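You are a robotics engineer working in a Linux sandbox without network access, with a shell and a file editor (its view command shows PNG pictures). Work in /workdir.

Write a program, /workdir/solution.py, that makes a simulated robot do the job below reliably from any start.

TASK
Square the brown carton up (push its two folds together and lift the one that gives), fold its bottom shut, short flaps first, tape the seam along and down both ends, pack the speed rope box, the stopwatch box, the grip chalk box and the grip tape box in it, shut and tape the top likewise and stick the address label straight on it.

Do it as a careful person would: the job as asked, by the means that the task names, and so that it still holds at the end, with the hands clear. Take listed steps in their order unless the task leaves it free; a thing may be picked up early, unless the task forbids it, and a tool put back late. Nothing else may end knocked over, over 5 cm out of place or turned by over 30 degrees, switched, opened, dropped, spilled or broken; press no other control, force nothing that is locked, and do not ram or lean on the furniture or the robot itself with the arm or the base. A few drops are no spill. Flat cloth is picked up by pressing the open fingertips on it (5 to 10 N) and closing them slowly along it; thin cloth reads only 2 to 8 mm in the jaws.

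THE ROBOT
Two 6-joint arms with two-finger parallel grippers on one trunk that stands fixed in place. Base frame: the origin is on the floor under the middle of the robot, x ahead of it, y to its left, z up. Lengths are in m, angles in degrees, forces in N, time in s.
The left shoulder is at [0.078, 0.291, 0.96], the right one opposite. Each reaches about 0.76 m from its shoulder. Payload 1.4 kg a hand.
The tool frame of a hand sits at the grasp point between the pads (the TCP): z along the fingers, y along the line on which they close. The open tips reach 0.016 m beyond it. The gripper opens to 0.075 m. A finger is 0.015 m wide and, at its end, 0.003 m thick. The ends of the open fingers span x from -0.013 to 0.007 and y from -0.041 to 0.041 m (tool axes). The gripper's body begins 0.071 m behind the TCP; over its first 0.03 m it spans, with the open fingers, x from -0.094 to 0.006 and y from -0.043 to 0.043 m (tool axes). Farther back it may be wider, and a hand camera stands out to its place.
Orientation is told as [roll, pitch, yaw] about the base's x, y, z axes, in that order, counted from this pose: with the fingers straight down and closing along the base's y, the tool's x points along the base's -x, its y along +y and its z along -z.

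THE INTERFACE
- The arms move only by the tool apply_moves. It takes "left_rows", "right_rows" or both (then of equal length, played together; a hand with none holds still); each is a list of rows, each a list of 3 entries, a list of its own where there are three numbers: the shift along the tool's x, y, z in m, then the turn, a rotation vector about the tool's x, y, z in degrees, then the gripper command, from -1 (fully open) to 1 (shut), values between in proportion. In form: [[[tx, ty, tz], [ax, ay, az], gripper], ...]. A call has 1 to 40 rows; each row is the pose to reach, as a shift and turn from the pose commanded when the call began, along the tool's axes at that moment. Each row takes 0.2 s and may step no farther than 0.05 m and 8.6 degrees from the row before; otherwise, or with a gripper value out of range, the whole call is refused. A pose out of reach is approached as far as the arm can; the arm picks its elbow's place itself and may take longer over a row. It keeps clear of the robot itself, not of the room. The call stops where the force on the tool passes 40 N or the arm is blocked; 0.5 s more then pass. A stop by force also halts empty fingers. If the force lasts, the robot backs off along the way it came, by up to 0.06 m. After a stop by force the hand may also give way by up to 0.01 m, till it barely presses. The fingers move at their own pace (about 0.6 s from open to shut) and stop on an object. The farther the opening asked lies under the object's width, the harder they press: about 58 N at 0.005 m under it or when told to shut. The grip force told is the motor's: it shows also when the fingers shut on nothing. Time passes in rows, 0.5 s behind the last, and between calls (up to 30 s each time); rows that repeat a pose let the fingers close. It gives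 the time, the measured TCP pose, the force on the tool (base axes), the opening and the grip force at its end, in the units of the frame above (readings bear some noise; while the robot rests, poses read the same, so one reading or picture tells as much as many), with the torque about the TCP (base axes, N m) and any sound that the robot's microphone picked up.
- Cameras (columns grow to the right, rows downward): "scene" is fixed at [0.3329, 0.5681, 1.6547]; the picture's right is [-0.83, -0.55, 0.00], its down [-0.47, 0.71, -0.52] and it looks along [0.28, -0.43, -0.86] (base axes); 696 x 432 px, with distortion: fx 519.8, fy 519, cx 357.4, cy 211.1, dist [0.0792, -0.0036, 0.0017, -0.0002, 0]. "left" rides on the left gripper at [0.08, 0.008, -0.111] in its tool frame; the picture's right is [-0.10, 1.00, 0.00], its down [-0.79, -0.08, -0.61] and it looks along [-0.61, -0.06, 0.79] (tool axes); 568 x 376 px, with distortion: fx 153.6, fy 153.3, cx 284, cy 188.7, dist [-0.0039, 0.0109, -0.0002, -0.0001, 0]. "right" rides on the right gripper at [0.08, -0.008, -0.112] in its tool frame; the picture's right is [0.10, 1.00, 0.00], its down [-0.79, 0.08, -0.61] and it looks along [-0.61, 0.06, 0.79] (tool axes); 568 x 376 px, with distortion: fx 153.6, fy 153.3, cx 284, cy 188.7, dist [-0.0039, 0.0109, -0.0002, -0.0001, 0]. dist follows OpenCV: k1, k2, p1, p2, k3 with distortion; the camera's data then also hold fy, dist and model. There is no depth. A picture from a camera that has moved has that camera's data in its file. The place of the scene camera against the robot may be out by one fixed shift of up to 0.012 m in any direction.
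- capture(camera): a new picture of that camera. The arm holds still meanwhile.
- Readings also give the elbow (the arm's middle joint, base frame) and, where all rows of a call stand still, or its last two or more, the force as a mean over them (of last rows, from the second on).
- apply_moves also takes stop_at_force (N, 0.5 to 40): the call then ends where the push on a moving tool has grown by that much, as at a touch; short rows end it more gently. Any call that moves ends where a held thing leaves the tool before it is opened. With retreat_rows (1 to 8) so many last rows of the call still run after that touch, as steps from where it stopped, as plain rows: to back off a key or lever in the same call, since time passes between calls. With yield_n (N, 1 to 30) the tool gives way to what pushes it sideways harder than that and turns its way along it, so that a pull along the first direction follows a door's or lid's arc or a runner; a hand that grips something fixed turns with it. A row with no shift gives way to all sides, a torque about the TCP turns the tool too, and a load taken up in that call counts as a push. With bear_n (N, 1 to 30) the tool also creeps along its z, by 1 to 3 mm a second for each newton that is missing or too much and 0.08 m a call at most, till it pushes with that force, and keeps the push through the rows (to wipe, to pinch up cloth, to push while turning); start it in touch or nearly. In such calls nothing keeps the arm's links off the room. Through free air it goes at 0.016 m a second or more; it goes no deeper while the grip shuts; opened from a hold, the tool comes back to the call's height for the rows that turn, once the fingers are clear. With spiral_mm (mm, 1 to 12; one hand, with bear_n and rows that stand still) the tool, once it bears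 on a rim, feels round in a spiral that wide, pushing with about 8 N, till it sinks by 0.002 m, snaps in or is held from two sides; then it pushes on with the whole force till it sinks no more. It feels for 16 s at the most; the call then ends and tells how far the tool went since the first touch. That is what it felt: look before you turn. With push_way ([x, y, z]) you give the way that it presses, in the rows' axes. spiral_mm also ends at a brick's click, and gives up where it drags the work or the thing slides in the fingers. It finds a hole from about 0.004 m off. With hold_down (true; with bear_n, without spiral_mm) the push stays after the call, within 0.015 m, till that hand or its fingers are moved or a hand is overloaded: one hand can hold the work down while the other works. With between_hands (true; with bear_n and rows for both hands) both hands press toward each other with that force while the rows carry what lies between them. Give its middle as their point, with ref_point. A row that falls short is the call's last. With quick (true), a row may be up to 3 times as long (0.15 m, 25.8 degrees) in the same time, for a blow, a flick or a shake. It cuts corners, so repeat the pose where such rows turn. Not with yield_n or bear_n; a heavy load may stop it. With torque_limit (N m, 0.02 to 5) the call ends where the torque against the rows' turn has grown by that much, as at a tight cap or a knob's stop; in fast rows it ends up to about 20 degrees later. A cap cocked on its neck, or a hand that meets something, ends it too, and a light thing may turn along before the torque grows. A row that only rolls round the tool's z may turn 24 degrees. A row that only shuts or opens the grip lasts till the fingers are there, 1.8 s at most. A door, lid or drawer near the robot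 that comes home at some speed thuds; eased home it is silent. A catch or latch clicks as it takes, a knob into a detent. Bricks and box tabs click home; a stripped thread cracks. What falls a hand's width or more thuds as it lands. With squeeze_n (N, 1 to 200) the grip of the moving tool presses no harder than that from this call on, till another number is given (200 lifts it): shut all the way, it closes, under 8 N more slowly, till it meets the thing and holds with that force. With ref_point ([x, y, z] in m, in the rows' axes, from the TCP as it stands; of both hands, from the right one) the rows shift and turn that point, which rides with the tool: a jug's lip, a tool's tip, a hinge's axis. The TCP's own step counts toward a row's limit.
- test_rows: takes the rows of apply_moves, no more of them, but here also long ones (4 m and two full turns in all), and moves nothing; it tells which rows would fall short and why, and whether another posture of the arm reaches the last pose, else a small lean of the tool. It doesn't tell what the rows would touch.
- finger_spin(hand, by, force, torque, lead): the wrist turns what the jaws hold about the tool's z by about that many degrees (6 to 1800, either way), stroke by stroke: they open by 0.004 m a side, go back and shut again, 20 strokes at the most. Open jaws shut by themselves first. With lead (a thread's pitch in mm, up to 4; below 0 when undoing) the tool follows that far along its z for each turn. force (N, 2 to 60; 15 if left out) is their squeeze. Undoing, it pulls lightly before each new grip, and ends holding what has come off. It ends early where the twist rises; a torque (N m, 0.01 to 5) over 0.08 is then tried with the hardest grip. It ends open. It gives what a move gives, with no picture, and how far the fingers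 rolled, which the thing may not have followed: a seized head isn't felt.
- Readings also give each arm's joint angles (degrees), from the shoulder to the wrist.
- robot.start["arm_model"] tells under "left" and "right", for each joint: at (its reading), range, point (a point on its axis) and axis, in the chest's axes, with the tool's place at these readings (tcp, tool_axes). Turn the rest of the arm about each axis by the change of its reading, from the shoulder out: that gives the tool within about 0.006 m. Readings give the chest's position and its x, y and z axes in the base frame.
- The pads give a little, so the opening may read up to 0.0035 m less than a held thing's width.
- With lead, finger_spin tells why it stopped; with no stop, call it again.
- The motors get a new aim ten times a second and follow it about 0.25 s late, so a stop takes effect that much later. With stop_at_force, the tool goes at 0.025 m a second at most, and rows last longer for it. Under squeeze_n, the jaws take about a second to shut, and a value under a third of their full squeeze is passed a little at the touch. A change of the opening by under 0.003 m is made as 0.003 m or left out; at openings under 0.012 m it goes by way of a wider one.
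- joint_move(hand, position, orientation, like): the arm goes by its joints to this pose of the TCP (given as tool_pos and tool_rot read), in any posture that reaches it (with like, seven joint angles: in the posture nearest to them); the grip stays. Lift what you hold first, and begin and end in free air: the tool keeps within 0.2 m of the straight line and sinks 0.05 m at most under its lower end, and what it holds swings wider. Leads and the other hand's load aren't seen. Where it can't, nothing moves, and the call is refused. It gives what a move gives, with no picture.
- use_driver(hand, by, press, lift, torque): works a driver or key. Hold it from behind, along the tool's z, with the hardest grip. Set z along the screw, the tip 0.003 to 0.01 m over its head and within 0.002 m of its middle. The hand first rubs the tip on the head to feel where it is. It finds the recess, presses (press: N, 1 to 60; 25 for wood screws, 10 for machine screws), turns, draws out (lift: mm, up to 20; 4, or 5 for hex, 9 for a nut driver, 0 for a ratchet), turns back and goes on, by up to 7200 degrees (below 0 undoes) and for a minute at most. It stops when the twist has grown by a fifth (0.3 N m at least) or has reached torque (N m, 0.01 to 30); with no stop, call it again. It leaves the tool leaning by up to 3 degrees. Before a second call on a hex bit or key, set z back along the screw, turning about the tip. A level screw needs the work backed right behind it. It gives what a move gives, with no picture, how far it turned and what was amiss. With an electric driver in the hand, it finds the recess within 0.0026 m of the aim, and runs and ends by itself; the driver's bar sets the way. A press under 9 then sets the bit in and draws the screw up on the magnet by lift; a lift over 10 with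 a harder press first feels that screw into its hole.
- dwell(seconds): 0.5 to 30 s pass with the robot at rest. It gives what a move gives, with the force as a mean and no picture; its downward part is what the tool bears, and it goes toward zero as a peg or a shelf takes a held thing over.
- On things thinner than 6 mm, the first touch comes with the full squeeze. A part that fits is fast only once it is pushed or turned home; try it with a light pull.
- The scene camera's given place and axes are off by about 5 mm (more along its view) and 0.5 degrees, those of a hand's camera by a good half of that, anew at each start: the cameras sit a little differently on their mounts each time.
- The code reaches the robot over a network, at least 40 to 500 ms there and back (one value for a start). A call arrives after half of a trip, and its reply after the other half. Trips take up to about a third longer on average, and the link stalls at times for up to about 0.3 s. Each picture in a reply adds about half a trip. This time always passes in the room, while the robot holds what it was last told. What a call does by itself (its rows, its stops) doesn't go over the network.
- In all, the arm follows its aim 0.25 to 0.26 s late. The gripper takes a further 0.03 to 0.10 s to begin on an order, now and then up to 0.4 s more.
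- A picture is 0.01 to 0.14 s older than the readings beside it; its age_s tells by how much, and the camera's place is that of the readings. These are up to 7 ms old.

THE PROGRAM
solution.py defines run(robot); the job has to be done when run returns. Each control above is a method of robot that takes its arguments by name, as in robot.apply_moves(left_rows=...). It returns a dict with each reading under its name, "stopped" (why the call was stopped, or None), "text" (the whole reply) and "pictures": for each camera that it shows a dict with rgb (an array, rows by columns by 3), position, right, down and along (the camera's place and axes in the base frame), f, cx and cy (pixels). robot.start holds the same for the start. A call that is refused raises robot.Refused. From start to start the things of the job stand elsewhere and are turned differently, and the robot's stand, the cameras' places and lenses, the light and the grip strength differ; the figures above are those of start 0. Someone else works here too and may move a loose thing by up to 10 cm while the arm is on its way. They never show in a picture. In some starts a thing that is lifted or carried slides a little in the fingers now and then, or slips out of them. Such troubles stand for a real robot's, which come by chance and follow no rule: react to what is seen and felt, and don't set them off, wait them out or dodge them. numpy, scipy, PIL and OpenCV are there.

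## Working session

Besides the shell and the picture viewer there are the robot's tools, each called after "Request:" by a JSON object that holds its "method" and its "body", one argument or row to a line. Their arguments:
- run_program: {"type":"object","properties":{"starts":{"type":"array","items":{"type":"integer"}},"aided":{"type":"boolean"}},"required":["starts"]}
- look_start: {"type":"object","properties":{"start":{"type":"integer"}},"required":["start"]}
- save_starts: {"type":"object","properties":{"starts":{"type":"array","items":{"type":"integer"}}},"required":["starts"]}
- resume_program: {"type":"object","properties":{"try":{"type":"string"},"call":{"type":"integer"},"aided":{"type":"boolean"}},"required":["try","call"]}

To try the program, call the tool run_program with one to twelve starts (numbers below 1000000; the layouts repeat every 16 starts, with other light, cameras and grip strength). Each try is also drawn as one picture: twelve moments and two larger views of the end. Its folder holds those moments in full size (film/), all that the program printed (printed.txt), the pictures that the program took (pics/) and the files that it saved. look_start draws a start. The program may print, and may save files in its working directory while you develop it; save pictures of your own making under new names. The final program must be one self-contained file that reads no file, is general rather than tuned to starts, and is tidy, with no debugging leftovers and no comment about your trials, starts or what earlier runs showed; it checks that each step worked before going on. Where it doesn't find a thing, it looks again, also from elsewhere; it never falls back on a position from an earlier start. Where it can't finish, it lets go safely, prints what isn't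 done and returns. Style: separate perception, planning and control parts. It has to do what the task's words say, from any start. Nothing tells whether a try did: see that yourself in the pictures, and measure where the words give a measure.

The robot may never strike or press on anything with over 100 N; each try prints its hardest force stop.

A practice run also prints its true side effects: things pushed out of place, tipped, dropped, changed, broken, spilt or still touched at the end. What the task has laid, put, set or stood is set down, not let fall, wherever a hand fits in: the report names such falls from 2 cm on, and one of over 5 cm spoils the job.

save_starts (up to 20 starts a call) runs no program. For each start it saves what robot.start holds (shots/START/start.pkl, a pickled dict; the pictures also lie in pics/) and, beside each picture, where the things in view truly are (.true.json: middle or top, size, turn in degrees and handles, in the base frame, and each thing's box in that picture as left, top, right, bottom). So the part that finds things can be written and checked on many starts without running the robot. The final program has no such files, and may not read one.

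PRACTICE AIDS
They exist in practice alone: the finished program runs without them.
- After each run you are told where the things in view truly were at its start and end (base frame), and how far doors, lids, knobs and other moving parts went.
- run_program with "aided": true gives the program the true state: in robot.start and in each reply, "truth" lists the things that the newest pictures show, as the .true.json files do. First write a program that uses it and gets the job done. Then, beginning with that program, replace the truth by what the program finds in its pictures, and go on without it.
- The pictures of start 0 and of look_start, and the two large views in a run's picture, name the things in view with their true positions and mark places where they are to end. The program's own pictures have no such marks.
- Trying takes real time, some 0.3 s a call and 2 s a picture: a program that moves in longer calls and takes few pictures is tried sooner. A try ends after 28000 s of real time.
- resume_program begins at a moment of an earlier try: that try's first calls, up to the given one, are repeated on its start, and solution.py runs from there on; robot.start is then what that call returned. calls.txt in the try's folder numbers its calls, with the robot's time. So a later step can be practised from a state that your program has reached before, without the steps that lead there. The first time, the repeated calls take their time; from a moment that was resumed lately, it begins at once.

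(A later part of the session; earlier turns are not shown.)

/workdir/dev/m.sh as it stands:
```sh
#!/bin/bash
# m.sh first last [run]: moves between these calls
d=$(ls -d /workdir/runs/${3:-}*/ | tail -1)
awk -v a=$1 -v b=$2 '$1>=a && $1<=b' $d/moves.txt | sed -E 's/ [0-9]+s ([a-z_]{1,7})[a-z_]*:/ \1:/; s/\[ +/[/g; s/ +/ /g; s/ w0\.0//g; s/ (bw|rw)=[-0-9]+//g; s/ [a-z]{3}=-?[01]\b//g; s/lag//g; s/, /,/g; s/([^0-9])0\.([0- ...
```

```bash
cd /workdir/dev/src; sed -n 1,420p 40_skills.py
```

```text
# =====================================================================================
# The job: moving the carton about
# =====================================================================================

UPSIDE_DOWN = MAT + 0.124
SHUT_FLAPS = dict.fromkeys(range(4), 90)
ASIDE = 0.061
SEALING_TURNS = 0, -5, 5, -10, 10


def mat_front(worker):
    return worker.things["mat"].pose.p[0] - MAT_SIZE[0] / 2


def mat_right(worker):
    return worker.things["mat"].pose.p[1] - MAT_SIZE[1] / 2


def bring(worker, wish, needs, move, turns=(0,), content=0.8):
    """Moves the carton, by move(worker, goal), until it stands about as well for needs(carton) as it can."""
    planner = worker.planner
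    if planner.merit("carton", worker.carton, needs) > content:
        return
    goal = planner.station("carton", wish, needs, turns)
    best = planner.merit("carton", goal, needs)

    def there():
        distance, angle = worker.carton.pose.gap(goal.pose)
        close, near = distance < 0.012 and angle < 3, distance < 0.03 and angle < 7
        return close or near and planner.merit("carton", worker.carton, needs) > best - 0.25

    try:
        worker.until(there, lambda: move(worker, goal), "move the carton", 5)
    except Failed:
        if planner.merit("carton", worker.carton, needs) < min(0, best - 0.5):
            raise


def glide_poses(worker, goal):
    """The carton's poses, closely spaced, on a free way to its goal."""
    path = [worker.carton.pose] + worker.planner.glide("carton", worker.carton, goal)
    return [a.blend(b, t) for a, b in zip(path, path[1:]) for t in np.linspace(0, 1, 2 + int(a.gap(b)[1] / 6))[1:]]


def drag_flat(worker, goal):
    """Slides the flat carton under two fingertips, through 30 degrees at the most."""
    hands, start = worker.hands, worker.carton.pose
    poses = [pose for pose in glide_poses(worker, goal) if start.gap(pose)[1] < 31]
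    across = rz(wrap(start.yaw - poses[-1].yaw) / 2) @ Y
    spots = {hand: start.local(start.p + 0.003 * Z - 0.085 * side * across) for hand, side in SIDE.items()}

    def pressing(pose, before=None):
        pulls = {hand: pose.at(spot) - (before or pose).at(spot) for hand, spot in spots.items()}
        return {hand: fingertip_on(hand, pose.at(spots[hand]), 2.2 * pull / (np.linalg.norm(pull) + 0.001) - 4 * Z)
                for hand, pull in pulls.items()}

    worker.go(**shifted(pressing(start), 0.09 * Z))
    worker.confirm("carton", *HANDS)
    hands.together(shifted(pressing(start), 0.01 * Z), pressing(start), speed=0.06, rest=2)
    for before, pose in zip([start] + poses, poses):
        hands.together(pressing(before.blend(pose, 0.1), before), pressing(pose, before), speed=0.05, rest=0)
    hands.together(pressing(poses[-1]), shifted(pressing(poses[-1]), FREE), shifted(pressing(poses[-1]), 0.09 * Z), speed=0.08)
    worker.look("carton", worker.carton.but(pose=poses[-1]), worker.carton)


def farthest_hold(worker, goal, holds):
    """The first of those holds that take the carton farthest toward its goal, and the carton's poses on that way."""
    arms, carton, path = worker.hands.arms, worker.carton, glide_poses(worker, goal)

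    def within_reach(hold):
        def reached(pose):
            ways = hold(carton.but(pose=pose))
            return all(arms[hand].reaches(way.pose + rise * Z) > -3 for hand, way in ways.items() for rise in (0, 0.01))
        return list(itertools.takewhile(reached, [carton.pose] + path))[1:]

    hold = max(holds, key=lambda hold: len(within_reach(hold)))
    if not within_reach(hold):
        raise Failed("the carton is out of reach")
    return hold, within_reach(hold)


def tow(worker, goal, holds, weight):
    """Draws the open carton by a flap, and takes some of its weight off the mat."""
    hands, carton = worker.hands, worker.carton
    hold, poses = farthest_hold(worker, goal, holds)
    (hand, way), = hold(carton).items()
    if hand not in worker.pinching:
        worker.pinch(hand, way.pose, 0.06 * Z, squeeze=50 if weight > Carton.WEIGHT else 30)
    worker.park(OTHER[hand])
    grasp, lift = carton.pose.inverse() @ hands.target(hand), 0.004 * Z * (weight > 0)
    hands.load[hand] = weight, grasp.local(FREE) * (weight <= Carton.WEIGHT)
    hands.move(hand, *[Way(pose @ grasp + lift, push=FREE) for pose in [carton.pose] + poses], speed=0.05, spin=20)
    hands.load[hand] = None
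    hands.move(hand, poses[-1] @ grasp, rest=2)
    worker.things["carton"] = carton.but(pose=poses[-1])
    worker.unpinch(hand, 0.06 * Z)
    worker.look("carton", worker.carton, carton)


def tow_upright(worker, goal):
    tow(worker, goal, TOWING_HOLDS, 2 if worker.packed else Carton.WEIGHT)


def take_by_the_sides(worker, hold):
    """Brings both fingertips to the walls; hold(share of the force, gap) gives their waypoints."""
    hands = worker.hands
    worker.go(**shifted(hold(0, 0.04), 0.05 * Z))
    hands.together(hold(0, 0.015), speed=0.08)
    hands.together(hold(0, 0), hold(1, 0), speed=0.04, rest=2)


def leave_the_sides(worker, hold):
    worker.hands.load.update(left=None, right=None)
    worker.hands.together(hold(1, 0), hold(0.55, 0), hold(0, 0), shifted(hold(0, 0.03), FREE), speed=0.035)
    worker.hands.together(shifted(hold(0, 0.05), 0.06 * Z))


def slide_by_the_sides(worker, goal):
    """Shifts the shut carton between two fingertips; more lightly if an arm has been taken for blocked."""
    hands, carton = worker.hands, worker.carton
    hold, poses = farthest_hold(worker, goal, SLIDING_HOLDS)
    weight = carton.WEIGHT + sum(box.WEIGHT for box in worker.packed.values())

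    def holding(pose, share, gap):
        return hold(carton.but(pose=pose), share * 0.8 ** min(2, hands.times_blocked), gap)

    take_by_the_sides(worker, functools.partial(holding, carton.pose))
    hands.load.update(left=(weight / 2, TIP), right=(weight / 2, TIP))
    hands.together(*[holding(pose + 0.005 * Z, 1, 0) for pose in [carton.pose] + poses], speed=0.05, spin=20)
    worker.things["carton"] = carton.but(pose=poses[-1])
    leave_the_sides(worker, functools.partial(holding, poses[-1]))
    worker.look("carton", worker.carton, carton)


# =====================================================================================
# The job: moving the boxes about
# =====================================================================================

def box_at(worker, name, x, y, yaw):
    box = worker.things[name]
    return box.but(pose=Pose((x, y, MAT + box.size[2] / 2), rz(yaw)))


def drag_box(worker, name, spot):
    """Draws a box that cannot be gripped where it lies toward a spot, with a fingertip on its top."""
    hands, box, plan = worker.hands, worker.things[name], worker.planner.drag(name, spot)
    if not plan:
        raise Failed(f"the {name} is out of reach")
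    hand, touch, goal = plan
    back, shift = 0.04 * Z - 0.04 * (box.pose @ touch).R[:, 2], goal.pose.p - box.pose.p
    worker.go(**{hand: Way(box.pose @ touch, SHUT) + back})
    touch = Way(worker.confirm(name, hand).pose @ touch, SHUT)
    hands.move(hand, touch + 0.01 * Z, touch.pushing(-4 * Z), speed=0.05, rest=2)
    hands.move(hand, Way(push=2.5 * unit(shift) - 4 * Z), touch.pose + shift, Way(push=FREE), speed=0.03)
    hands.move(hand, touch + (shift + 0.015 * Z), touch + (shift + back))
    worker.look(name, goal, box, hands=[hand])


def lay_box_down(worker, name, holds):
    """Sets a box that stands on its end down so far tipped that it sinks onto its face."""
    planner, box = worker.planner, worker.things[name]
    wish = box_at(worker, name, min(box.pose.p[0], 0.45), box.pose.p[1], box.pose.yaw)

    def needs(there):
        way = Way(there.tipped(55 * side).pose @ grasp.pose, grasp.jaws)
        return [there, there.tipped(90 * side)], [{hand: way}, {hand: way + 0.03 * Z}]

    for (_, hand, grasp), side in itertools.product(holds[:6], (-1, 1)):
        goal = planner.station(name, wish, needs, range(-60, 61, 30))
        if planner.merit(name, goal, needs) > 0.3:
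            break
    else:
        raise Failed(f"there is no room to lay the {name} down")
    worker.pick(hand, name, grasp, box.size[1], box.squeeze)
    worker.carry(hand, goal.tipped(55 * side), grasp.jaws)
    worker.look(name, goal.other_forms()[0].put(*goal.tipped(90 * side).pose.p[:2], goal.pose.yaw))


def ferry(worker, name, spot):
    """Moves a box to this spot if one grasp will do for it, and else nearer. An awkward grasp that failed is not tried again."""
    planner, box = worker.planner, worker.things[name]
    holds = planner.box_holds(name)
    if not holds or name in worker.fumbled and holds[0][0] < 0.6 and planner.drag(name, spot):
        worker.fumbled.discard(name)
        return drag_box(worker, name, spot)
    if box.stands_on_end():
        return lay_box_down(worker, name, holds)

    def needs(hand, grasp):
        return lambda there: ([there], [{hand: Way(there.pose @ grasp.pose, grasp.jaws)}])

    def nearer(hand):
        grasp = next(grasp for _, holder, grasp in holds if holder == hand)
        x, y, _ = box.pose.blend(spot.pose, min(1, 0.24 / (box.pose.gap(spot.pose)[0] + 0.001))).p
        return hand, grasp, planner.station(name, box_at(worker, name, x, y, box.pose.yaw), needs(hand, grasp),
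                                            (0, -20, 20, -40, 40), 0.18)

    for _, hand, grasp in holds:
        goal = max((spot, spot.varied(0, 0, 180)), key=lambda there: planner.merit(name, there, needs(hand, grasp)))
        if abs(grasp.pose.R[1, 1]) > 0.999 and planner.merit(name, goal, needs(hand, grasp)) > 0.4:
            break
    else:
        hand, grasp, goal = min(map(nearer, sorted({hand for _, hand, _ in holds})),
                                key=lambda move: move[2].pose.gap(spot.pose)[0])
    worker.fumbled.add(name)
    worker.pick(hand, name, grasp, box.size[1], box.squeeze)
    worker.carry(hand, goal, grasp.jaws)
    worker.fumbled.discard(name)
    worker.look(name, hands=[hand], views=[worker.picture(hand)])


def shift_box(worker, name, spot, will_do, tries):
    """Ferries a box toward spot() until will_do(box)."""
    def done():
        box = worker.things[name]
        return name in worker.packed or box and not box.stands_on_end() and will_do(box)

    worker.until(done, lambda: worker.put_back(*worker.cargo) if worker.cargo else ferry(worker, name, spot()),
                 f"move the {name}", tries)


def make_room(worker, wish, needs, turns):
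    """Moves boxes to the left if they keep the carton from a good place, or would be hard to reach behind it."""
    planner, middle = worker.planner, worker.things["mat"].pose.p[1]

    def at_hand(box):
        return box.pose.p[1] > middle and (box.pose.p[1] > 0.05 or any(hold[1] == "left" for hold in planner.box_holds(box.name)))

    behind = [name for name in Box.KINDS if not at_hand(worker.things[name])]
    for names in [behind] + [behind + [name] for name in Box.KINDS if name not in behind] + [list(Box.KINDS)]:
        place = planner.without(*names).station("carton", wish, needs, turns)
        if planner.without(*names).merit("carton", place, needs) > 0.65:
            break
    room = planner.room_for(*needs(place))

    def aside(box):
        return [box], [{"left": Way(box.pose @ box_grasp(box, 0, 0.02, 0), WIDE, loose=True)}], room + (0, 0, 0, 0.01)

    def spot(name):
        x, y, _ = worker.things[name].pose.p
        wish = box_at(worker, name, np.clip(x, 0.36, 0.52), max(y + 0.08, middle + 0.3), 0)
        return planner.station(name, wish, aside, (0, 30, -30, 60, -60, 90), 0.18)

    def will_do(box):
        return at_hand(box) and clearance(room, Blocks(box.hull())) > 0.01

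    for name in names:
        with contextlib.suppress(Failed):
            shift_box(worker, name, functools.partial(spot, name), will_do, 5)
        if worker.cargo:
            worker.put_back(*worker.cargo)


# =====================================================================================
# The job: squaring the carton up and standing it on its head
# =====================================================================================

def squaring_needs(carton):
    tube = carton.sheared(80, 3)
    first, second = Squaring(carton), Squaring(tube)
    alone = [{"right": second.overbending(135)}, {"right": Erecting(tube, tube).approach()[0]}]
    return [carton, carton.sheared(130, 3)], [first.around(True), first.raising(75), second.raising(95), *alone]


def take_by_the_folds(worker):
    """The right fingertip feels for the mat, but only skims it on its way to the fold: pressed down, it would jam."""
    hands = worker.hands
    worker.go(**shifted(Squaring(worker.carton).around(), 0.12 * Z))
    carton = worker.confirm("carton", *HANDS)
    squaring = Squaring(carton)
    hands.together(shifted(squaring.around(), 0.015 * Z))
    hands.settle(*HANDS)
    hands.together(shifted(squaring.around(), -0.002 * Z), squaring.around(pressed=True), speed=0.03, rest=2)
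    squaring = Squaring(carton.but(pose=carton.pose - (0.007 + hands.lag("left") @ squaring.along) * squaring.along))
    skimming = squaring.fold(squaring.start) + np.clip(0.001 - hands.lag("right")[2], -0.002, 0) * squaring.flat * Z
    hands.move("right", Way(push=FREE), skimming, squaring.fold(squaring.start, -Z), speed=0.03, rest=2)
    return squaring


def lead_fold(hands, squaring, start, goal, force=4.0, rest=1):
    shears = np.linspace(start, goal, 2 + int(abs(goal - start) / 4))[1:]
    hands.together(*[squaring.raising(shear, force) for shear in shears], speed=0.04, rest=rest)
    if np.linalg.norm(hands.lag("right")) > 0.028:
        raise Failed("the fingers slipped off the folds")


def leave_the_fold(hands, squaring, start, goal):
    hands.move("right", *[squaring.fold(shear, gap=0.003) for shear in np.linspace(start, goal, 10)[1:]], speed=0.04)
    hands.move("right", Way(hands.target("right"), 0.045) + (0.02 * squaring.along + 0.03 * Z))


def break_open(worker):
    """While the carton only tilts and does not open, the fingertips stay as far apart as they were."""
    hands, squaring = worker.hands, take_by_the_folds(worker)
    lead, flat = functools.partial(lead_fold, hands, squaring), squaring.FLAT

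    def span():
        return np.linalg.norm(hands.pose("left").at(TIP) - hands.pose("right").at(TIP))

    hands.together(*[squaring.raising(flat, force) for force in np.arange(2, 9, 0.5)], speed=0.04)
    for force in (15, 21, 27):
        lead(flat, flat, 9)
        squaring.floor -= (hands.lag("left") + hands.lag("right")) @ squaring.along / 2 * squaring.along
        lead(flat, flat, 9)
        wide = span()
        lead(flat, 10, 9)
        lead(10, 10, force, rest=3)
        lead(10, 38, force)
        if span() < wide - 0.01:
            lead(38, 78)
            leave_the_fold(hands, squaring, 78, 35)
            break
        lead(38, flat, 8)
    else:
        lead(flat, flat, 0)
    hands.move("left", Way(push=FREE), squaring.stop(0.03) + 0.05 * Z)
    worker.look("carton", *worker.carton.sheared(30, 3).likely_upsets())


def overbend_folds(worker):
    """The creases keep more than half of their greatest bend."""
    hands, squaring = worker.hands, take_by_the_folds(worker)
    for start, goal in itertools.pairwise(np.linspace(squaring.start, 95, 3)):
        lead_fold(hands, squaring, start, goal)
    hands.move("right", squaring.overbending(100), speed=0.04, rest=3)
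    hands.move("left", Way(push=FREE), squaring.stop(0.06) + 0.07 * Z, squaring.stop(0.16) + 0.18 * Z)
    hands.move("right", *[squaring.overbending(shear) for shear in np.linspace(100, 136, 8)[1:]], speed=0.04, rest=6)
    leave_the_fold(hands, squaring, 136, 88)
    worker.look("carton", *worker.carton.sheared(80, 3).likely_upsets())


def creasing_needs(lying, standing):
    erecting = Erecting(lying, standing)
    moments = [{"right": way} for way in erecting.ways()[2::2]]
    for hand, side in SIDE.items():
        holder = Way(side_pinch(standing, OTHER[hand], 2 + side), SHUT)
        moments += [{hand: short_flap_push(standing, hand, aside).way(angle, 0, *off), OTHER[hand]: holder}
                    for aside, angle, *off in ((0, 0, 0.06, 0.04), (ASIDE, 5), (ASIDE, 45), (0, 60), (0, 140))]
    return [standing, erecting.tilted(33, 1, 0)], moments


def stand_on_its_head(worker):
    hands, lying = worker.hands, worker.carton
    wish = Carton(Pose((max(0.455, mat_front(worker) + 0.075), -0.06, UPSIDE_DOWN), rz(-90)), lying.shear)
    standing = worker.planner.station("carton", wish, functools.partial(creasing_needs, lying), (0, -8, 8, 16))
    erecting = Erecting(lying, standing)
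    worker.park("left")
    worker.go(right=erecting.approach()[0])
    hands.move("right", *erecting.approach()[1:], speed=0.05, rest=2)
    worker.close_on_flap("right", 8, 0.045)
    hands.load["right"] = 0.7, FREE
    hands.move("right", *erecting.ways()[:2], speed=0.06)
    worker.close_on_flap("right", 20, 0.03)
    hands.move("right", *erecting.ways()[2:], speed=0.08, rest=2)
    hands.load["right"] = None
    hands.move("right", Way(), rest=2)
    worker.look("carton", standing, lying)


def square_up(worker):
    flat, turns = worker.carton, (0, -10, 10, -20, 20)
    wish = flat.varied(0, 0, wrap(-90 - flat.pose.yaw) * 0.7)
    make_room(worker, wish, squaring_needs, turns)

    def act():
        if worker.carton.shear < 15:
            bring(worker, wish, squaring_needs, drag_flat, turns, 0.6)
            break_open(worker)
        else:
            (overbend_folds if worker.carton.shear < 66 else stand_on_its_head)(worker)

    worker.until(lambda: worker.carton.stands(), act, "square the carton up", 14)


# =====================================================================================
# The job: folding the flaps
# =====================================================================================

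def look_at_flaps(worker, expected):
    """Looks at the carton, whose flaps should now stand at these angles, or else about where they were."""
    carton = worker.carton
    ranges = {wall: (min(angle, carton.upper[wall]) - 10, min(90, max(angle, carton.upper[wall]) + 20))
              for wall, angle in expected.items()}
    return worker.look("carton", carton.folded(expected), carton, flaps=ranges)


def swing(hands, pushes, start, goal, holder=None, most=0.5):
    """Turns flaps step by step, pushing the harder the more they lag, and returns how far they went.

    A hand that holds the carton pushes back."""
    sign, angles, moments = np.sign(goal - start), dict.fromkeys(pushes, start), dict.fromkeys(pushes, 0.15)
    holding = hands.push[holder][:3] if holder else None
    for _ in range(int(abs(goal - start) / 10) + 8):
        pace = min(sign * goal, sign * np.mean(list(angles.values())) + 14)
        ahead = {hand: sign * min(pace, sign * angle + 14) for hand, angle in angles.items()}
        ways = {hand: push.way(ahead[hand], moments[hand]) for hand, push in pushes.items()}
        if holder:
            ways[holder] = Way(push=holding - ways[OTHER[holder]].push * (1, 1, 0))
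        hands.together(ways, speed=0.04)
        for hand, push in pushes.items():
            angles[hand] = push.angle(hands.pose(hand), ahead[hand])
            moments[hand] = np.clip(moments[hand] + 0.008 * sign * (ahead[hand] - angles[hand]), 0.1, most)
        held_up = max(np.linalg.norm(hands.lag(hand)) for hand in pushes) > 0.03
        if held_up or all(sign * (goal - angle) < 5 for angle in angles.values()):
            break
    return angles


def crease_short_flap(worker, hand):
    """One hand holds the open tube by a long flap; the other overbends a short flap, so that it stays about shut.

    Until a short flap stands between the long ones, a push at its middle would shear the tube: it begins at the held wall."""
    hands, holder, wall, held = worker.hands, OTHER[hand], 1 - SIDE[hand], 2 + SIDE[hand]
    if holder not in worker.pinching:
        worker.pinch(holder, side_pinch(worker.carton, holder, held), 0.06 * Z, WIDE, 20)
        hands.move(holder, Way(push=-2 * Z))
    if hand in worker.pinching:
        worker.unpinch(hand, 0.06 * Z - 0.02 * SIDE[hand] * Y, (0.015, 0.03, 0.045, 0.06))
```

```bash
cd /workdir/dev/src; sed -n 1,215p 20_gestures.py
```

```text
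# =====================================================================================
# Planning: how the hands stand to the things
# =====================================================================================

class Way:
    """A waypoint: the tool's pose, the jaws' opening, and the force to exert at a point given in the tool's frame.

    What is left out stays as it was. A loose pose may lean as far as it takes to be within reach."""

    def __init__(self, pose=None, jaws=None, push=None, at=TIP, loose=False):
        self.pose, self.jaws, self.push, self.at, self.loose = pose, jaws, push, at, loose

    def __add__(self, shift):
        """The same waypoint somewhere else, in free air."""
        return Way(self.pose + shift, self.jaws, FREE, loose=True)

    def pushing(self, force):
        return Way(self.pose, self.jaws, force, self.at, self.loose)

    def pose_for(self, arm):
        return arm.eased(self.pose) if self.loose else self.pose


def shifted(moment, shift):
    """A moment gives the waypoints of one hand or both by name."""
    return {hand: way + shift for hand, way in moment.items()}


def at_tip(point, R):
    return Pose(point - R @ TIP, R)


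def pinch(carton, wall, toward, angle=0.0, offset=0.04, lean=45.0):
    """The jaws across a flap, with the hand leaning along its edge to the side that `toward` points to."""
    flap = carton.hinge(wall) @ Pose(FREE, rx(-angle))
    s = np.sign(flap.R[:, 0] @ toward)
    return flap @ Pose((s * offset, 0, 0.055), axes((-s * sind(lean), 0, -cosd(lean)), s * X))


def side_pinch(carton, hand, wall, angle=0.0):
    """A long flap held by the hand from its own side."""
    return pinch(carton, wall, SIDE[hand] * carton.pose.R[:, 0], angle)


def end_pinch(carton, wall, angle):
    """A long flap held at its near end, so that the hand can turn it shut."""
    return pinch(carton, wall, -carton.pose.R[:, 0], angle, 0.083, 68)


def off_the_end(carton, pose):
    """The shift that takes the fingertips at this pose out beyond the near end of the long flaps."""
    return -(carton.pose.local(pose.at(TIP))[0] + 0.11) * carton.pose.R[:, 0]


def towing_pinch(carton, side=-1):
    return pinch(carton, 2, side * carton.pose.R[:, 1], 0, 0, 20)


def packing_pinch(carton):
    """The left hand holds the near short flap, against the shove."""
    return pinch(carton, 2, carton.pose.R[:, 1], 0, 0.055, 55)


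# A hold gives the hands' waypoints on a carton.
TOWING_HOLDS = [lambda carton: {"right": Way(towing_pinch(carton), SHUT)},
                lambda carton: {"right": Way(towing_pinch(carton, 1), SHUT)},
                lambda carton: {"left": Way(packing_pinch(carton), SHUT)}]


class FlapPush:
    """A closed fingertip that shuts a flap (sign 1) or spreads it (-1).

    attitude(angle) is its rotation in the carton's frame, spot(angle) its place along the hinge and out from it."""

    def __init__(self, carton, wall, sign, attitude, spot=lambda angle: (0, 0.053)):
        self.carton, self.hinge, self.sign, self.attitude, self.spot = carton, carton.hinge(wall), sign, attitude, spot

    def normal(self, angle):
        return self.sign * self.hinge.R @ vec(0, cosd(angle), -sind(angle))

    def stand_off(self, angle, R):
        normal = self.normal(angle)
        return (0.001 + abs(normal @ R) @ (0.0075, 0.003, 0)) * normal

    def way(self, angle, moment=0.0, gap=0.0, beyond=0.0):
        R, normal, (along, radius) = self.carton.pose.R @ self.attitude(angle), self.normal(angle), self.spot(angle)
        point = self.hinge.at(along, (radius + beyond) * sind(angle), (radius + beyond) * cosd(angle))
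        return Way(at_tip(point - self.stand_off(angle, R) - gap * normal, R), SHUT, moment / radius * normal, loose=True)

    def angle(self, pose, about):
        """The flap's angle that follows from the hand's pose."""
        _, inward, up = self.hinge.local(pose.at(TIP) + self.stand_off(about, pose.R))
        return atand(inward, up)


def short_flap_spot(angle, aside=0.0):
    return -aside, np.interp(angle, (20, 110), (0.062, 0.05))


def short_flap_push(carton, hand, aside=0.0):
    inward = -SIDE[hand] * X

    def attitude(angle):
        lean = np.interp(angle, (0, 90, 130, 150), (52, 45, 33, 20))
        return axes(sind(lean) * inward - cosd(lean) * Z, -Z - inward)

    return FlapPush(carton, 1 - SIDE[hand], 1, attitude, functools.partial(short_flap_spot, aside=aside))


def top_short_flap_pushes(carton):
    def from_the_side(angle):
        return ry(10) @ from_rpy(0, np.interp(angle, (0, 90, 128), (-36, -22, -15)), 90)

    return {"left": short_flap_push(carton, "left"), "right": FlapPush(carton, 0, 1, from_the_side, short_flap_spot)}


def long_flap_pushes(carton):
    def scooping(angle):
        dip = np.interp(angle, (-70, 0), (38, 50))
        return axes((-0.2, cosd(dip), -sind(dip)), -Z)

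    return {"left": FlapPush(carton, 1, 1, lambda angle: axes((0.707, -0.55, -0.707), -Z), lambda angle: (0.022, 0.054)),
            "right": FlapPush(carton, 3, 1, scooping, lambda angle: (0.022, 0.054))}


def covering_push(carton):
    """The right fingertip on the long flap that the left hand has turned."""
    return FlapPush(carton, 1, 1, lambda angle: rz(90) @ from_rpy(0, -25, 0), lambda angle: (-0.015, 0.056))


def spreading_pushes(carton):
    return {hand: FlapPush(carton, 2 + SIDE[hand], -1,
                           lambda angle, s=SIDE[hand]: from_rpy(s * np.interp(-angle, (0, 60, 90, 125), (6, 0, 0, 15)), -15, 0))
            for hand in HANDS}


def flaps_pushed(pushes, *arguments, **settings):
    return {hand: push.way(*arguments, **settings) for hand, push in pushes.items()}


def presser(carton):
    """The open fingertips on both short flaps."""
    return Way(carton.pose @ at_tip(vec(0, -0.018, 0.046), rz(90) @ from_rpy(0, -25, 0)), WIDE)


def astride(carton, angle, aside=False, force=0.0):
    """The open fingertips on both long flaps, near the end at which the tape is cut; set aside, they push the left flap."""
    span = 2 * (0.076 - 0.052 * sind(angle) + 0.002 * cosd(angle))
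    point = vec(-0.06, aside * max(0, span - WIDE) / 2, 0.053 + 0.052 * cosd(angle))
    pose = at_tip(point, axes((sind(40), 0, -cosd(40)), -Z))
    return Way(carton.pose @ pose, min(span, WIDE), -force * carton.pose.R @ vec(0, cosd(angle), sind(angle)),
               pose.local(point + aside * min(span, WIDE) / 2 * Y))


def holding_down(carton):
    """The force of the hand astride the seam, a little along its fingers to spare the wrist."""
    return carton.pose.R @ vec(2.7, 0, -16)


def steadying(carton):
    """A closed fingertip beside the tape, clear of the gun's way."""
    return Way(carton.pose @ at_tip(vec(-0.04, 0.052, 0.05), axes((0.433, -0.75, -0.5), -Z) @ rz(270)), SHUT, -12 * Z)


def by_the_sides(carton, point, pitch, roll, force, gap, turn=0):
    """Both closed fingertips on the long walls, level with this point; turned by 90, on the end walls."""
    R, reach = rz(carton.heading + turn), (carton.LENGTH if turn else carton.WIDTH) / 2 + 0.004 + gap
    return {hand: Way(at_tip(point - s * reach * R[:, 1], R @ from_rpy(roll * s, pitch, 0)), SHUT, s * force * R[:, 1])
            for hand, s in SIDE.items()}


def side_hold(carton, share=0.0, gap=0.015, turn=0, pitch=-45):
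    """The hold by which the shut carton is slid, with a share of its force."""
    return by_the_sides(carton, carton.pose.p, pitch, 34, 6 * share, gap + 0.002, turn)


SLIDING_HOLDS = [functools.partial(side_hold, turn=turn, pitch=pitch) for pitch in (-45, -57) for turn in (0, 90, -90)]


def fingertip_on(hand, point, push=FREE):
    return Way(at_tip(point, from_rpy(30 * SIDE[hand], -15, 0)), SHUT, push, loose=True)


class Squaring:
    """The left fingertip stops the left fold on the mat; the right hand pushes the other fold toward it and up.

    The flat carton gives only to a push at the height of its hinge, which is where the edge of one finger stands while the other
    rests on the mat. Once it is a little open, the fold is taken between the open fingertips."""

    FLAT = 2.0

    def __init__(self, carton):
        self.floor = Pose((*carton.hinge(3).at(0, 0, -carton.HINGE[3])[:2], MAT), rz(carton.pose.yaw))
        self.facing, self.along = self.floor.R @ rz(90), self.floor.R[:, 0]
        self.flat = carton.shear < 15
        self.start = self.FLAT if self.flat else carton.shear

    def stop(self, gap=0.0, push=FREE):
        return Way(at_tip(self.floor.at(-0.104 - gap, 0, 0), self.facing @ from_rpy(-43, 0, 0)), SHUT, push, loose=True)

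    def diagonal(self, shear):
        return self.floor.R @ unit(vec(0.2 + 0.15 * cosd(shear), 0, 0.15 * sind(shear)))

    def fold(self, shear, push=FREE, gap=0.0):
        if self.flat:
            jaws, roll, on_wall, at = 0.008, 40, vec(0.15 + gap, 0, 0), TIP + 0.007 * Y
        else:
            jaws, roll, at = 0.03, np.interp(shear, (90, 135), (36, 24)), TIP - 0.015 * Y
            on_wall = vec(0.137 + gap, 0, -np.interp(shear, (20, 50), (0.009, 0.004)) - gap * sind(shear))
        R = self.facing @ from_rpy(roll, -10 * (not self.flat), 0)
        return Way(Pose(self.floor.at(vec(0.1, 0, 0.0037) + ry(-shear) @ on_wall) - R @ at, R), jaws, push, at, loose=True)

    def raising(self, shear, force=4.0):
```

```bash
cd /workdir/dev/src; sed -n 215,290p 20_gestures.py; grep -n "def take_label" -A75 40_skills.py
```

```text
    def raising(self, shear, force=4.0):
        """It takes a great force to break the flat carton open, and little afterward."""
        breaking = np.interp(shear, (17, 26, 40, 80), (force, min(force, 12), 8, 4))
        force = breaking if self.flat else min(4, 1.5 + (shear - self.start) / 12)
        return {"left": self.stop(0, 0.85 * force * (self.diagonal(shear) @ self.along) * self.along - 8 * Z),
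                "right": self.fold(shear, -force * self.diagonal(shear) - np.interp(shear, (self.FLAT, 6), (4, 0)) * Z)}

    def overbending(self, shear):
        """Pressed from above, the tube stays in place by itself."""
        return self.fold(shear, -1.2 * self.along - 5 * Z)

    def around(self, pressed=False):
        """Both hands a little way off the folds."""
        return {"left": self.stop(0.007, -8 * Z * pressed),
                "right": self.fold(self.start, -3 * Z * (pressed and self.flat), 0.012)}


class Erecting:
    """The right hand wedges the lying tube's upper flap in its jaws, carries it tilted and stands it up over its far edge."""

    EDGE, DEPTH, SLOPE = vec(0, -0.077, -0.123), 0.031, 45
    STAGES = ((12, 0.1, 0), (22, 0.3, 0), (33, 0.7, 0.005), (33, 1, 0.005),
              (38, 1, 0), (50, 1, 0), (65, 1, 0), (80, 1, 0), (89, 1, 0))

    def __init__(self, lying, standing):
        self.lying = lying
        self.feet = [Pose((*pose.at(self.EDGE)[:2], MAT), rz(pose.yaw)) for pose in (lying.pose, standing.pose)]

    def tilted(self, tilt, share, lift):
        foot = self.feet[0].blend(self.feet[1], share)
        R = foot.R @ rx(90 - tilt)
        return self.lying.but(pose=Pose(foot.p + lift * Z - R @ self.EDGE, R))

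    def wedging(self, carton, tilt, opening=None):
        """The hand, no flatter than it can be, with the flap's edge on its lower finger."""
        angle = max(0, self.SLOPE - tilt)
        opening = opening or self.DEPTH * sind(angle) / cosd(angle)
        edge = carton.hinge(1) @ Pose(carton.FLAP * Z)
        return edge @ Pose(FREE, rx(angle)) @ (edge.inverse() @ side_pinch(carton, "right", 1) - opening / 2 * Y)

    def approach(self):
        out = self.lying.pose.R[:, 2]
        return [Way(self.wedging(self.lying, 0, opening) + far * out, opening)
                for opening, far in ((0.06, 0.04), (0.06, -0.002), (0.038, -0.004))]

    def ways(self):
        return [Way(self.wedging(self.tilted(*stage), stage[0]), SHUT, -np.interp(stage[0], (33, 50), (0, 2)) * Z)
                for stage in self.STAGES]


class Tumble:
    """A quarter turn of the carton away from the robot, held between the fingertips at its centre of mass."""

    CENTRE = vec(0, 0, -0.012)

    def __init__(self, carton, place):
        self.carton = carton
        self.start, self.place = [Pose(there.pose.at(self.CENTRE), rz(there.heading)) for there in (carton, place)]

    def turned(self, angle, lift=0.0):
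        base = self.start.blend(self.place, min(1, angle / 40))
        R = base.R @ ry(angle) @ self.start.R.T @ self.carton.pose.R
        height = -((self.carton.pose.local(self.carton.corners()) - self.CENTRE) @ R[2]).min()
        return self.carton.but(pose=Pose(vec(*base.p[:2], MAT + height + lift) - R @ self.CENTRE, R))

    def hold(self, angle, lift=0.0, share=1.0, gap=0.0):
        carton = self.turned(angle, lift)
        return by_the_sides(carton, carton.pose.at(self.CENTRE), min(angle, 85) - 70, 40, 9 * share, gap)


class Taping:
    """The gun's way down the far end wall, along the seam and down the near one: rows of the roller's place along the
    seam and above the top, the gun's tilt, and the force along the seam and upward."""

    APPROACH = [(-0.14, 0.03, 70, 0, 0), (-0.135, -0.032, 85, 0, 0)]
    FIRST_WALL = [(-0.115, -0.032, 85, 5, 0), (-0.115, -0.005, 85, 5, 0), (-0.115, 0, 85, 1, 0), (-0.112, 0.024, 82, 0, 0)]
975:def take_label(worker):
976-    hands, back = worker.hands, -worker.things["label feeder"].pose.R[:, 0]
977-    worker.go(right=Way(label_taking(worker.things["label feeder"].label())[0].pose, 0.03) + (0.05 * back + 0.06 * Z))
978-    label = worker.confirm("label feeder", "right").label()
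979-    at, *away = label_taking(label)
980-    worker.descend("right", at.pose, 0.04 * back)
981-    worker.cargo["right"] = Cargo("address label", label, label_grasp(0), hands.grip("right", 15))
982-    hands.move("right", *away, speed=0.03, rest=2)
983-    if lies_there(label, [worker.picture("right")], worker.things["label feeder"].blocks()[:1]):
984-        worker.release("right", None)
985-        raise Failed("the label stayed on the feeder")
986-
987-
988-def lay_label(worker):
989-    """The left fingertip tacks the label's free end down before the jaws let go."""
990-    hands, tilt = worker.hands, label_grasp(35) @ label_grasp(0).inverse()
991-    shown, views = Label(label_shown(worker.carton)), []
992-    worker.go(right=Way(shown.pose @ worker.cargo["right"].grasp, loose=True))
993-    for _ in range(2):
994-        views.append(worker.view("left", np.vstack([shown.corners()] * 4 + [worker.carton.corners()[:32]]), [], views,
995-                                 shown.pose.R[:, 2]))
996-    place = label_place(worker.look("carton", hands=["left"], views=views))
997-    pose = place @ tilt @ worker.check_cargo("right", views) + 0.008 * Z
998-    worker.go(right=Way(pose + 0.045 * Z, loose=True))
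999-    worker.go(left=label_press(place) + (0.05 * Z + 0.06 * Y))
1000-    worker.descend("right", pose, 0.035 * Z)
1001-    hands.move("left", label_press(place) + 0.02 * Z, label_press(place), Way(push=-5 * Z), speed=0.05, rest=3)
1002-    worker.release("right", Label(place))
1003-    hands.set_jaws("right", 0.012)
1004-    hands.move("right", pose - 0.03 * place.R[:, 0], speed=0.03)
1005-    hands.shift("right", 0.08 * Z - 0.03 * Y)
1006-    worker.park("right")
1007-
1008-
1009-def press_label(worker):
1010-    hands, place = worker.hands, worker.things["address label"].pose
1011-    if hands.target("left").gap(label_press(place).pose)[0] > 0.03:
1012-        worker.go(left=label_press(place) + 0.04 * Z)
1013-    for x, y in ((0, 0), (-0.028, 0.015), (-0.028, -0.015), (0.03, -0.015), (0.03, 0.015)):
1014-        hands.move("left", Way(push=FREE), Way(hands.target("left")) + 0.012 * Z, label_press(place, x, y) + 0.012 * Z,
1015-                   label_press(place, x, y), Way(push=-5 * Z), speed=0.05, rest=2)
1016-    hands.move("left", Way(push=FREE), label_press(place) + 0.07 * Z)
1017-    return worker.look("address label")
1018-
1019-
1020-def stick_label(worker):
1021-    pressed = []
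1022-
1023-    def laid():
1024-        label = worker.things.get("address label")
1025-        return label is not None and worker.carton.surrounds(label.pose.p) and label.pose.p[2] > worker.carton.pose.p[2] + 0.04
1026-
1027-    wish = worker.carton.put(*worker.carton.pose.p[:2], 0)
1028-    bring(worker, wish, functools.partial(labelling_needs, worker), slide_by_the_sides, (0, -10, 10, -20, 20), 0.8)
1029-    worker.until(laid, lambda: (lay_label if worker.cargo else take_label)(worker), "lay the label on", 6)
1030-    worker.until(lambda: pressed, lambda: pressed.append(press_label(worker)), "press the label down", 2)
1031-    if abs(wrap(pressed[0].pose.yaw - worker.carton.heading, 180)) > 6:
1032-        raise Failed("the label is not straight")
```

```bash
cd /workdir/dev; cat tr.sh; ls /workdir | head -30; ls /workdir/*/ -d | head; ./tr.sh 119_start110 | tail -60
```

```text
#!/bin/bash
# tr.sh run [first last]: compact trace
d=$(ls -d /workdir/runs/${1}*/ | tail -1)
grep -v "PRINT While" $d/trace.txt | sed -E 's/ zz1.0//g; s/([^0-9])0\.([0-9]{3})/\1.\2/g; s/-0\b/0/g; s/ [0-9.]+s *$//; s/ t0//; s/(grip |speed | box)//g; s/\[.stopped.*//; s/; the commanded.*//; s/ +/ /g; s/apply_moves None //' | awk -v a=${2:-0} -v b=${3:-99999} '{s=$0; sub(/^[ ~!]*/,"",s); n=s+0; if(n>0)m=n} m>=a && m<=b' | cut -c1-150
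dev
pics
runs
shots
solution.py
start0
v
/workdir/dev/
/workdir/pics/
/workdir/runs/
/workdir/shots/
/workdir/start0/
/workdir/v/
0 0s survey
 carton (.509,-.225,.729) y-121 zz0.0 sh3 up[0 0 0 0] ERR 0,-1,0 y0.1 t1 sh0 up[0 0 0 0]
 mat (.535,-.126,.721) y-1 
 tape gun (.537,-.499,.749) y10 ERR -1,0,0 y0.8
 label feeder (.841,-.327,.756) y-19 ERR 1,0,0 y0.6
 rope (.459,.234,.738) y101 ERR 0,0,0 y0.4
 chalk (.621,.135,.738) y44 ERR 1,-1,0 y0.1
 tape (.747,.131,.737) y70 ERR 0,0,0 y0.4
 stopwatch (.714,.252,.734) y59 ERR 0,1,0 y0.2
 placard (.825,.025,.720) y8 
38 54s square_up
 38 54s make_room (.509,-.225,.729) y-99 zz0.0 sh3 up[0 0 0 0]
 38 54s shift_box rope 5
 38 54s ferry rope (.459,.314,.740) y0
 ~40 rope 1v (.460,.230,.738) y101 sup0.66 ERR 2,-3,0 y0.3
 ~51 rope 1v (.460,.316,.740) y0 sup0.70 ERR 0,3,2 y0.2
 51 115s drag_flat (.434,-.120,.729) y-89 zz0.0 sh3 up[0 0 0 0]
 ~55 carton 2v (.508,-.224,.729) y-121 zz0.0 sh4 up[0 0 -1 1] sup0.69 ERR -1,1,0 y0.2 t1 sh0 up[0 0 -1 1]
 ~64 carton 2v (.454,-.137,.729) y-94 zz0.0 sh4 up[2 0 -2 3] sup0.71 ERR -3,-2,0 y0.3 t1 sh0 up[nan 0 -2 3]
 64 147s drag_flat (.434,-.120,.729) y-89 zz0.0 sh3 up[0 0 0 0]
 ~68 carton 2v (.453,-.136,.728) y-94 zz0.0 sh4 up[3 1 -1 4] sup0.71 ERR -4,-1,0 y0.1 t1 sh0 up[nan 1 -1 4]
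 ~73 carton 2v (.440,-.121,.729) y-89 zz0.0 sh4 up[3 1 -2 4] sup0.75 ERR -3,-1,0 y0.2 sh0 up[nan 1 -2 3]
 73 162s break_open
 73 162s take_by_the_folds
 ~77 carton 2v (.441,-.123,.728) y-89 zz0.0 sh3 up[1 0 -1 2] sup0.63 ERR -2,-3,0 y0.1 t1 sh0 up[1 0 -1 2]
 ~95 carton 2v (.438,-.103,.758) y-89 zz0.0 sh27 up[-1 -1 -1 0] sup0.68 ERR -1,-2,0 y0.3 sh1 up[-1 -1 -1 0]
 95 213s overbend_folds
 95 213s take_by_the_folds
 ~99 carton 2v (.436,-.101,.757) y-89 zz0.0 sh26 up[-1 -1 -2 0] sup0.60 ERR -3,-1,-1 y0.2 sh1 up[-1 -1 -2 0]
 ~115 carton 2v (.437,-.026,.800) y-89 zz0.0 sh85 up[-1 -2 -2 1] sup0.64 ERR -2,-1,-1 y0.2 sh0 up[-1 -2 -2 0]
 115 267s stand_on_its_head
 ~128 carton 3v (.439,-.014,.846) y-90 sh83 up[-2 0 -1 -2] sup0.57 ERR -1,-2,1 y0.2 t1 sh1 up[-2 0 -1 -2]
128 end
```

```bash
cd /workdir/dev; ./m.sh 115 128 119_start110; echo; d=$(ls -d /workdir/runs/118*110*/); ls $d; cat $d/printed.txt | head -30; sed -n 105,140p $d/calls.txt | cut -c1-250
```

```text
116 stand_o:349 l [8 4 7] F[0 0 3] | [.437,-.015,.724] y-88 t0 lw=85
117 stand_o:350 r [0 -1 -1] F[0 0 0] w60.1 | [.437,-.015,.724] y-88 t0 lw=85
118 stand_o:351 r [-2 -2 -3] F[-2 -2 2] w38.0 | [.446,-.014,.724] y-88 t0 lw=85
119 stand_o:352 r [-7 -5 -11] F[-3 -2 1] w23.3 | [.452,-.011,.725] y-89 t1 bbf=-8 lw=84
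120 stand_o:354 r [-8 -2 -12] F[-2 -1 0] w6.3 | [.389,-.004,.768] y-91 t25 bbf=-10 lw=81
121 stand_o:355 r [-10 -3 -19] F[0 1 -3] w3.4 | [.381,-.001,.773] y-91 t27 bbf=-12 lw=80
122 stand_o:356 r [2 -2 -3] F[0 0 -4] w3.2 | [.36,.001,.845] y-89 t89 lw=82
123 stand_o:358 r [2 -1 -3] F[1 1 -4] w3.2 | [.36,.0,.845] y-88 t89 lw=82
124 stand_o:359 l [4 1 5] F[0 1 2] | [.36,.0,.844] y-88 t89 lw=82
127 stand_o:359 l [3 6 1] F[0 2 2] | [.36,.0,.844] y-89 t89 lw=82

calls.txt
film
film.png
pics
printed.txt
solution.py
While trying to square the carton up: stopped in row 8 (right hand): the held thing left the tool; the commanded pose is now the measured one
While trying to square the carton up: the fingers did not get hold of the flap
While trying to square the carton up: the fingers did not get hold of the flap
While trying to square the carton up: the fingers did not get hold of the flap
While trying to square the carton up: the fingers did not get hold of the flap
While trying to square the carton up: the fingers did not get hold of the flap
While trying to square the carton up: the fingers did not get hold of the flap
While trying to square the carton up: the fingers did not get hold of the flap
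While trying to square the carton up: the fingers did not get hold of the flap
While trying to square the carton up: the fingers did not get hold of the flap
While trying to square the carton up: the fingers did not get hold of the flap
While trying to square the carton up: the fingers did not get hold of the flap
Stopped: could not square the carton up. Not done: squaring the carton up, folding the bottom shut, taping the bottom, turning the carton over, packing the boxes, folding the top shut, taping the top, putting the tape gun back, sticking the label on.
105 234.4 s apply_moves
106 237.3 s apply_moves
107 239.9 s apply_moves
108 244.8 s apply_moves
109 249.7 s apply_moves
110 251.8 s apply_moves
111 256.0 s apply_moves
112 261.1 s apply_moves
113 266.2 s apply_moves
114 267.9 s apply_moves
115 270.4 s apply_moves
116 270.5 s capture
117 270.9 s capture
118 276.7 s apply_moves
119 282.6 s apply_moves
120 285.3 s apply_moves
121 288.4 s apply_moves
122 291.0 s apply_moves
123 291.8 s joint_move
124 292.7 s joint_move
125 294.1 s apply_moves
126 295.6 s apply_moves
127 297.4 s apply_moves
128 299.9 s apply_moves
129 303.3 s apply_moves
130 303.4 s capture
131 307.5 s apply_moves
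132 307.6 s capture
133 314.2 s apply_moves
134 314.3 s capture
135 319.2 s apply_moves
136 319.4 s capture
137 325.5 s apply_moves
138 325.6 s capture
139 329.7 s apply_moves
140 329.9 s capture
```

```bash
cd /workdir/dev; cat r.sh; grep -n "def restore" -A60 hooks.py | head -120; cat ed.py
```

```text
#!/bin/bash
# r.sh run call first_step [last_step] [name] [before-code]
cat > /workdir/solution.py <<F
import sys; sys.path.insert(0,'/workdir/dev')
from hooks import *
def run(robot):
    w=resume(robot,'$1',$2,${5:-None}); S.aid=${AID:-False}
    def before():
        ${6:-pass}
    steps(w,$3,${4:-99},before)
F
182:def restore(run,n,name=None):
183-    d=sorted(glob.glob(f'/workdir/runs/{run}*'))[-1]; f=open(d+'/states.pkl','rb')
184-    while True:
185-        k,nm,b=pickle.load(f)
186-        if k==n and name in(None,nm): break
187-    w,S.TR,S.G,S.top,S.moved=pickle.loads(b); S.n=n; S.w=w; w.lens=pickle.load(open(d+'/lens.pkl','rb'))
188-    return w
189-def resume(robot,run,n,name=None):
190-    w=restore(run,n,name); H=w.hands; H.__dict__.setdefault('calm_at',dict.fromkeys(HANDS,0)); H.__dict__.setdefault('times_blocked',0); w.__dict__.setdefault('fumbled',set()); H.robot=robot; pickle.dump(w.lens,open('lens.pkl','wb'))
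191-    if 'left_tool_pos' in robot.start:
192-        gap=max(H.read_pose(h).gap(Pose(robot.start[h+'_tool_pos'],from_rpy(*robot.start[h+'_tool_rot'])))[0] for h in HANDS)
193-        assert gap<0.004,f'wrong call {gap}'
194-    return w
195-def steps(w,first=0,last=99,before=None):
196-    try:
197-        if before: before()
198-        for what,step in sol.STEPS[first:last]: step(w)
199-        print('DONE')
200-    except (Failed,w.hands.robot.Refused) as e: sol.print('STOPPED',e); return
201-    except Exception: say(traceback.format_exc()); raise
202-    if last>=len(sol.STEPS): w.finish()
203-    else: checkpoint(w,'end'); say(S.n,'end')
204-def begin(robot):
205-    note(robot.start); S.w=Worker(robot); return S.w
206-def full(robot,last=99): steps(begin(robot),0,last)
207-def unmask(views):
208-    """dumps up to run 103 bear a mask that was too large"""
209-    for v in views:
210-        if v.hidden.mean()<0.33: continue
211-        arm=Arm(v.name)
212-        arm.mount=S.mounts[v.name]; left=np.arange(v.hidden.shape[1])>330
213-        ms=[gripper_mask(v,arm,o) for o in np.linspace(0,0.075,16)]; m=min(ms,key=lambda m:(m!=v.hidden)[:330,left].sum())
214-        v.clear_to=np.where(m,0,np.where(v.hidden,9,v.clear_to)).astype(np.float32); v.hidden=m
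215-S.mounts={h:a.mount for h,a in pickle.load(open('/workdir/dev/cal/sw0.pkl','rb'))[1].items()}
216-_load=load
217-def load(f):
218-    d=_load(f)
219-    for x in d[0]:
220-        if type(x) is list and x and isinstance(x[0],View): unmask(x)
221-    return d
"""helpers for editing the sources"""
import re
def sub(f,old,new,n=1):
    p=[x for x in __import__('glob').glob('/workdir/dev/src/*.py') if f in x][0]; s=open(p).read()
    assert s.count(old)>=1 and (n!=1 or s.count(old)==1),(f,old,s.count(old)); open(p,'w').write(s.replace(old,new))
def put(f,head,new):
    """replaces the def/class that begins with head"""
    p=[x for x in __import__('glob').glob('/workdir/dev/src/*.py') if f in x][0]; s=open(p).read()
    ms=list(re.finditer(r'^( *)'+re.escape(head),s,re.M)); assert len(ms)==1,(head,len(ms)); m=ms[0]; ind=len(m.group(1))
    e=re.compile(r'\n+ {0,%d}[^ \n]'%ind).search(s,m.end()); end=e.start() if e else len(s.rstrip('\n'))
    start=m.start()
    if not new.strip(): start=len(s[:start].rstrip('\n'))
    open(p,'w').write(s[:start]+new.strip('\n')+s[end:])
```

```bash
cd /workdir/dev; grep -l "held thing left" /workdir/runs/1[01]*/moves.txt /workdir/runs/1[01]*/trace.txt 2>/dev/null | head -40; grep -h "held thing left" -B1 -A3 /workdir/runs/116_start89*/moves.txt | cut -c1-260 | head -30
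```

```text
/workdir/runs/102_start4/trace.txt
/workdir/runs/102_start6/trace.txt
/workdir/runs/102_start9/trace.txt
/workdir/runs/103_start11/trace.txt
/workdir/runs/103_start14/trace.txt
/workdir/runs/103_start15/trace.txt
/workdir/runs/103_start4/trace.txt
/workdir/runs/105_start17/trace.txt
/workdir/runs/105_start19/trace.txt
/workdir/runs/105_start22/trace.txt
/workdir/runs/106_start24/trace.txt
/workdir/runs/106_start25/trace.txt
/workdir/runs/106_start27/trace.txt
/workdir/runs/106_start28/trace.txt
/workdir/runs/111_start37/trace.txt
/workdir/runs/111_start38/trace.txt
/workdir/runs/111_start44/trace.txt
/workdir/runs/112_start49/trace.txt
/workdir/runs/112_start50/trace.txt
/workdir/runs/112_start53/trace.txt
/workdir/runs/112_start58/trace.txt
/workdir/runs/116_start81/trace.txt
/workdir/runs/116_start89/trace.txt
/workdir/runs/116_start93/trace.txt
```

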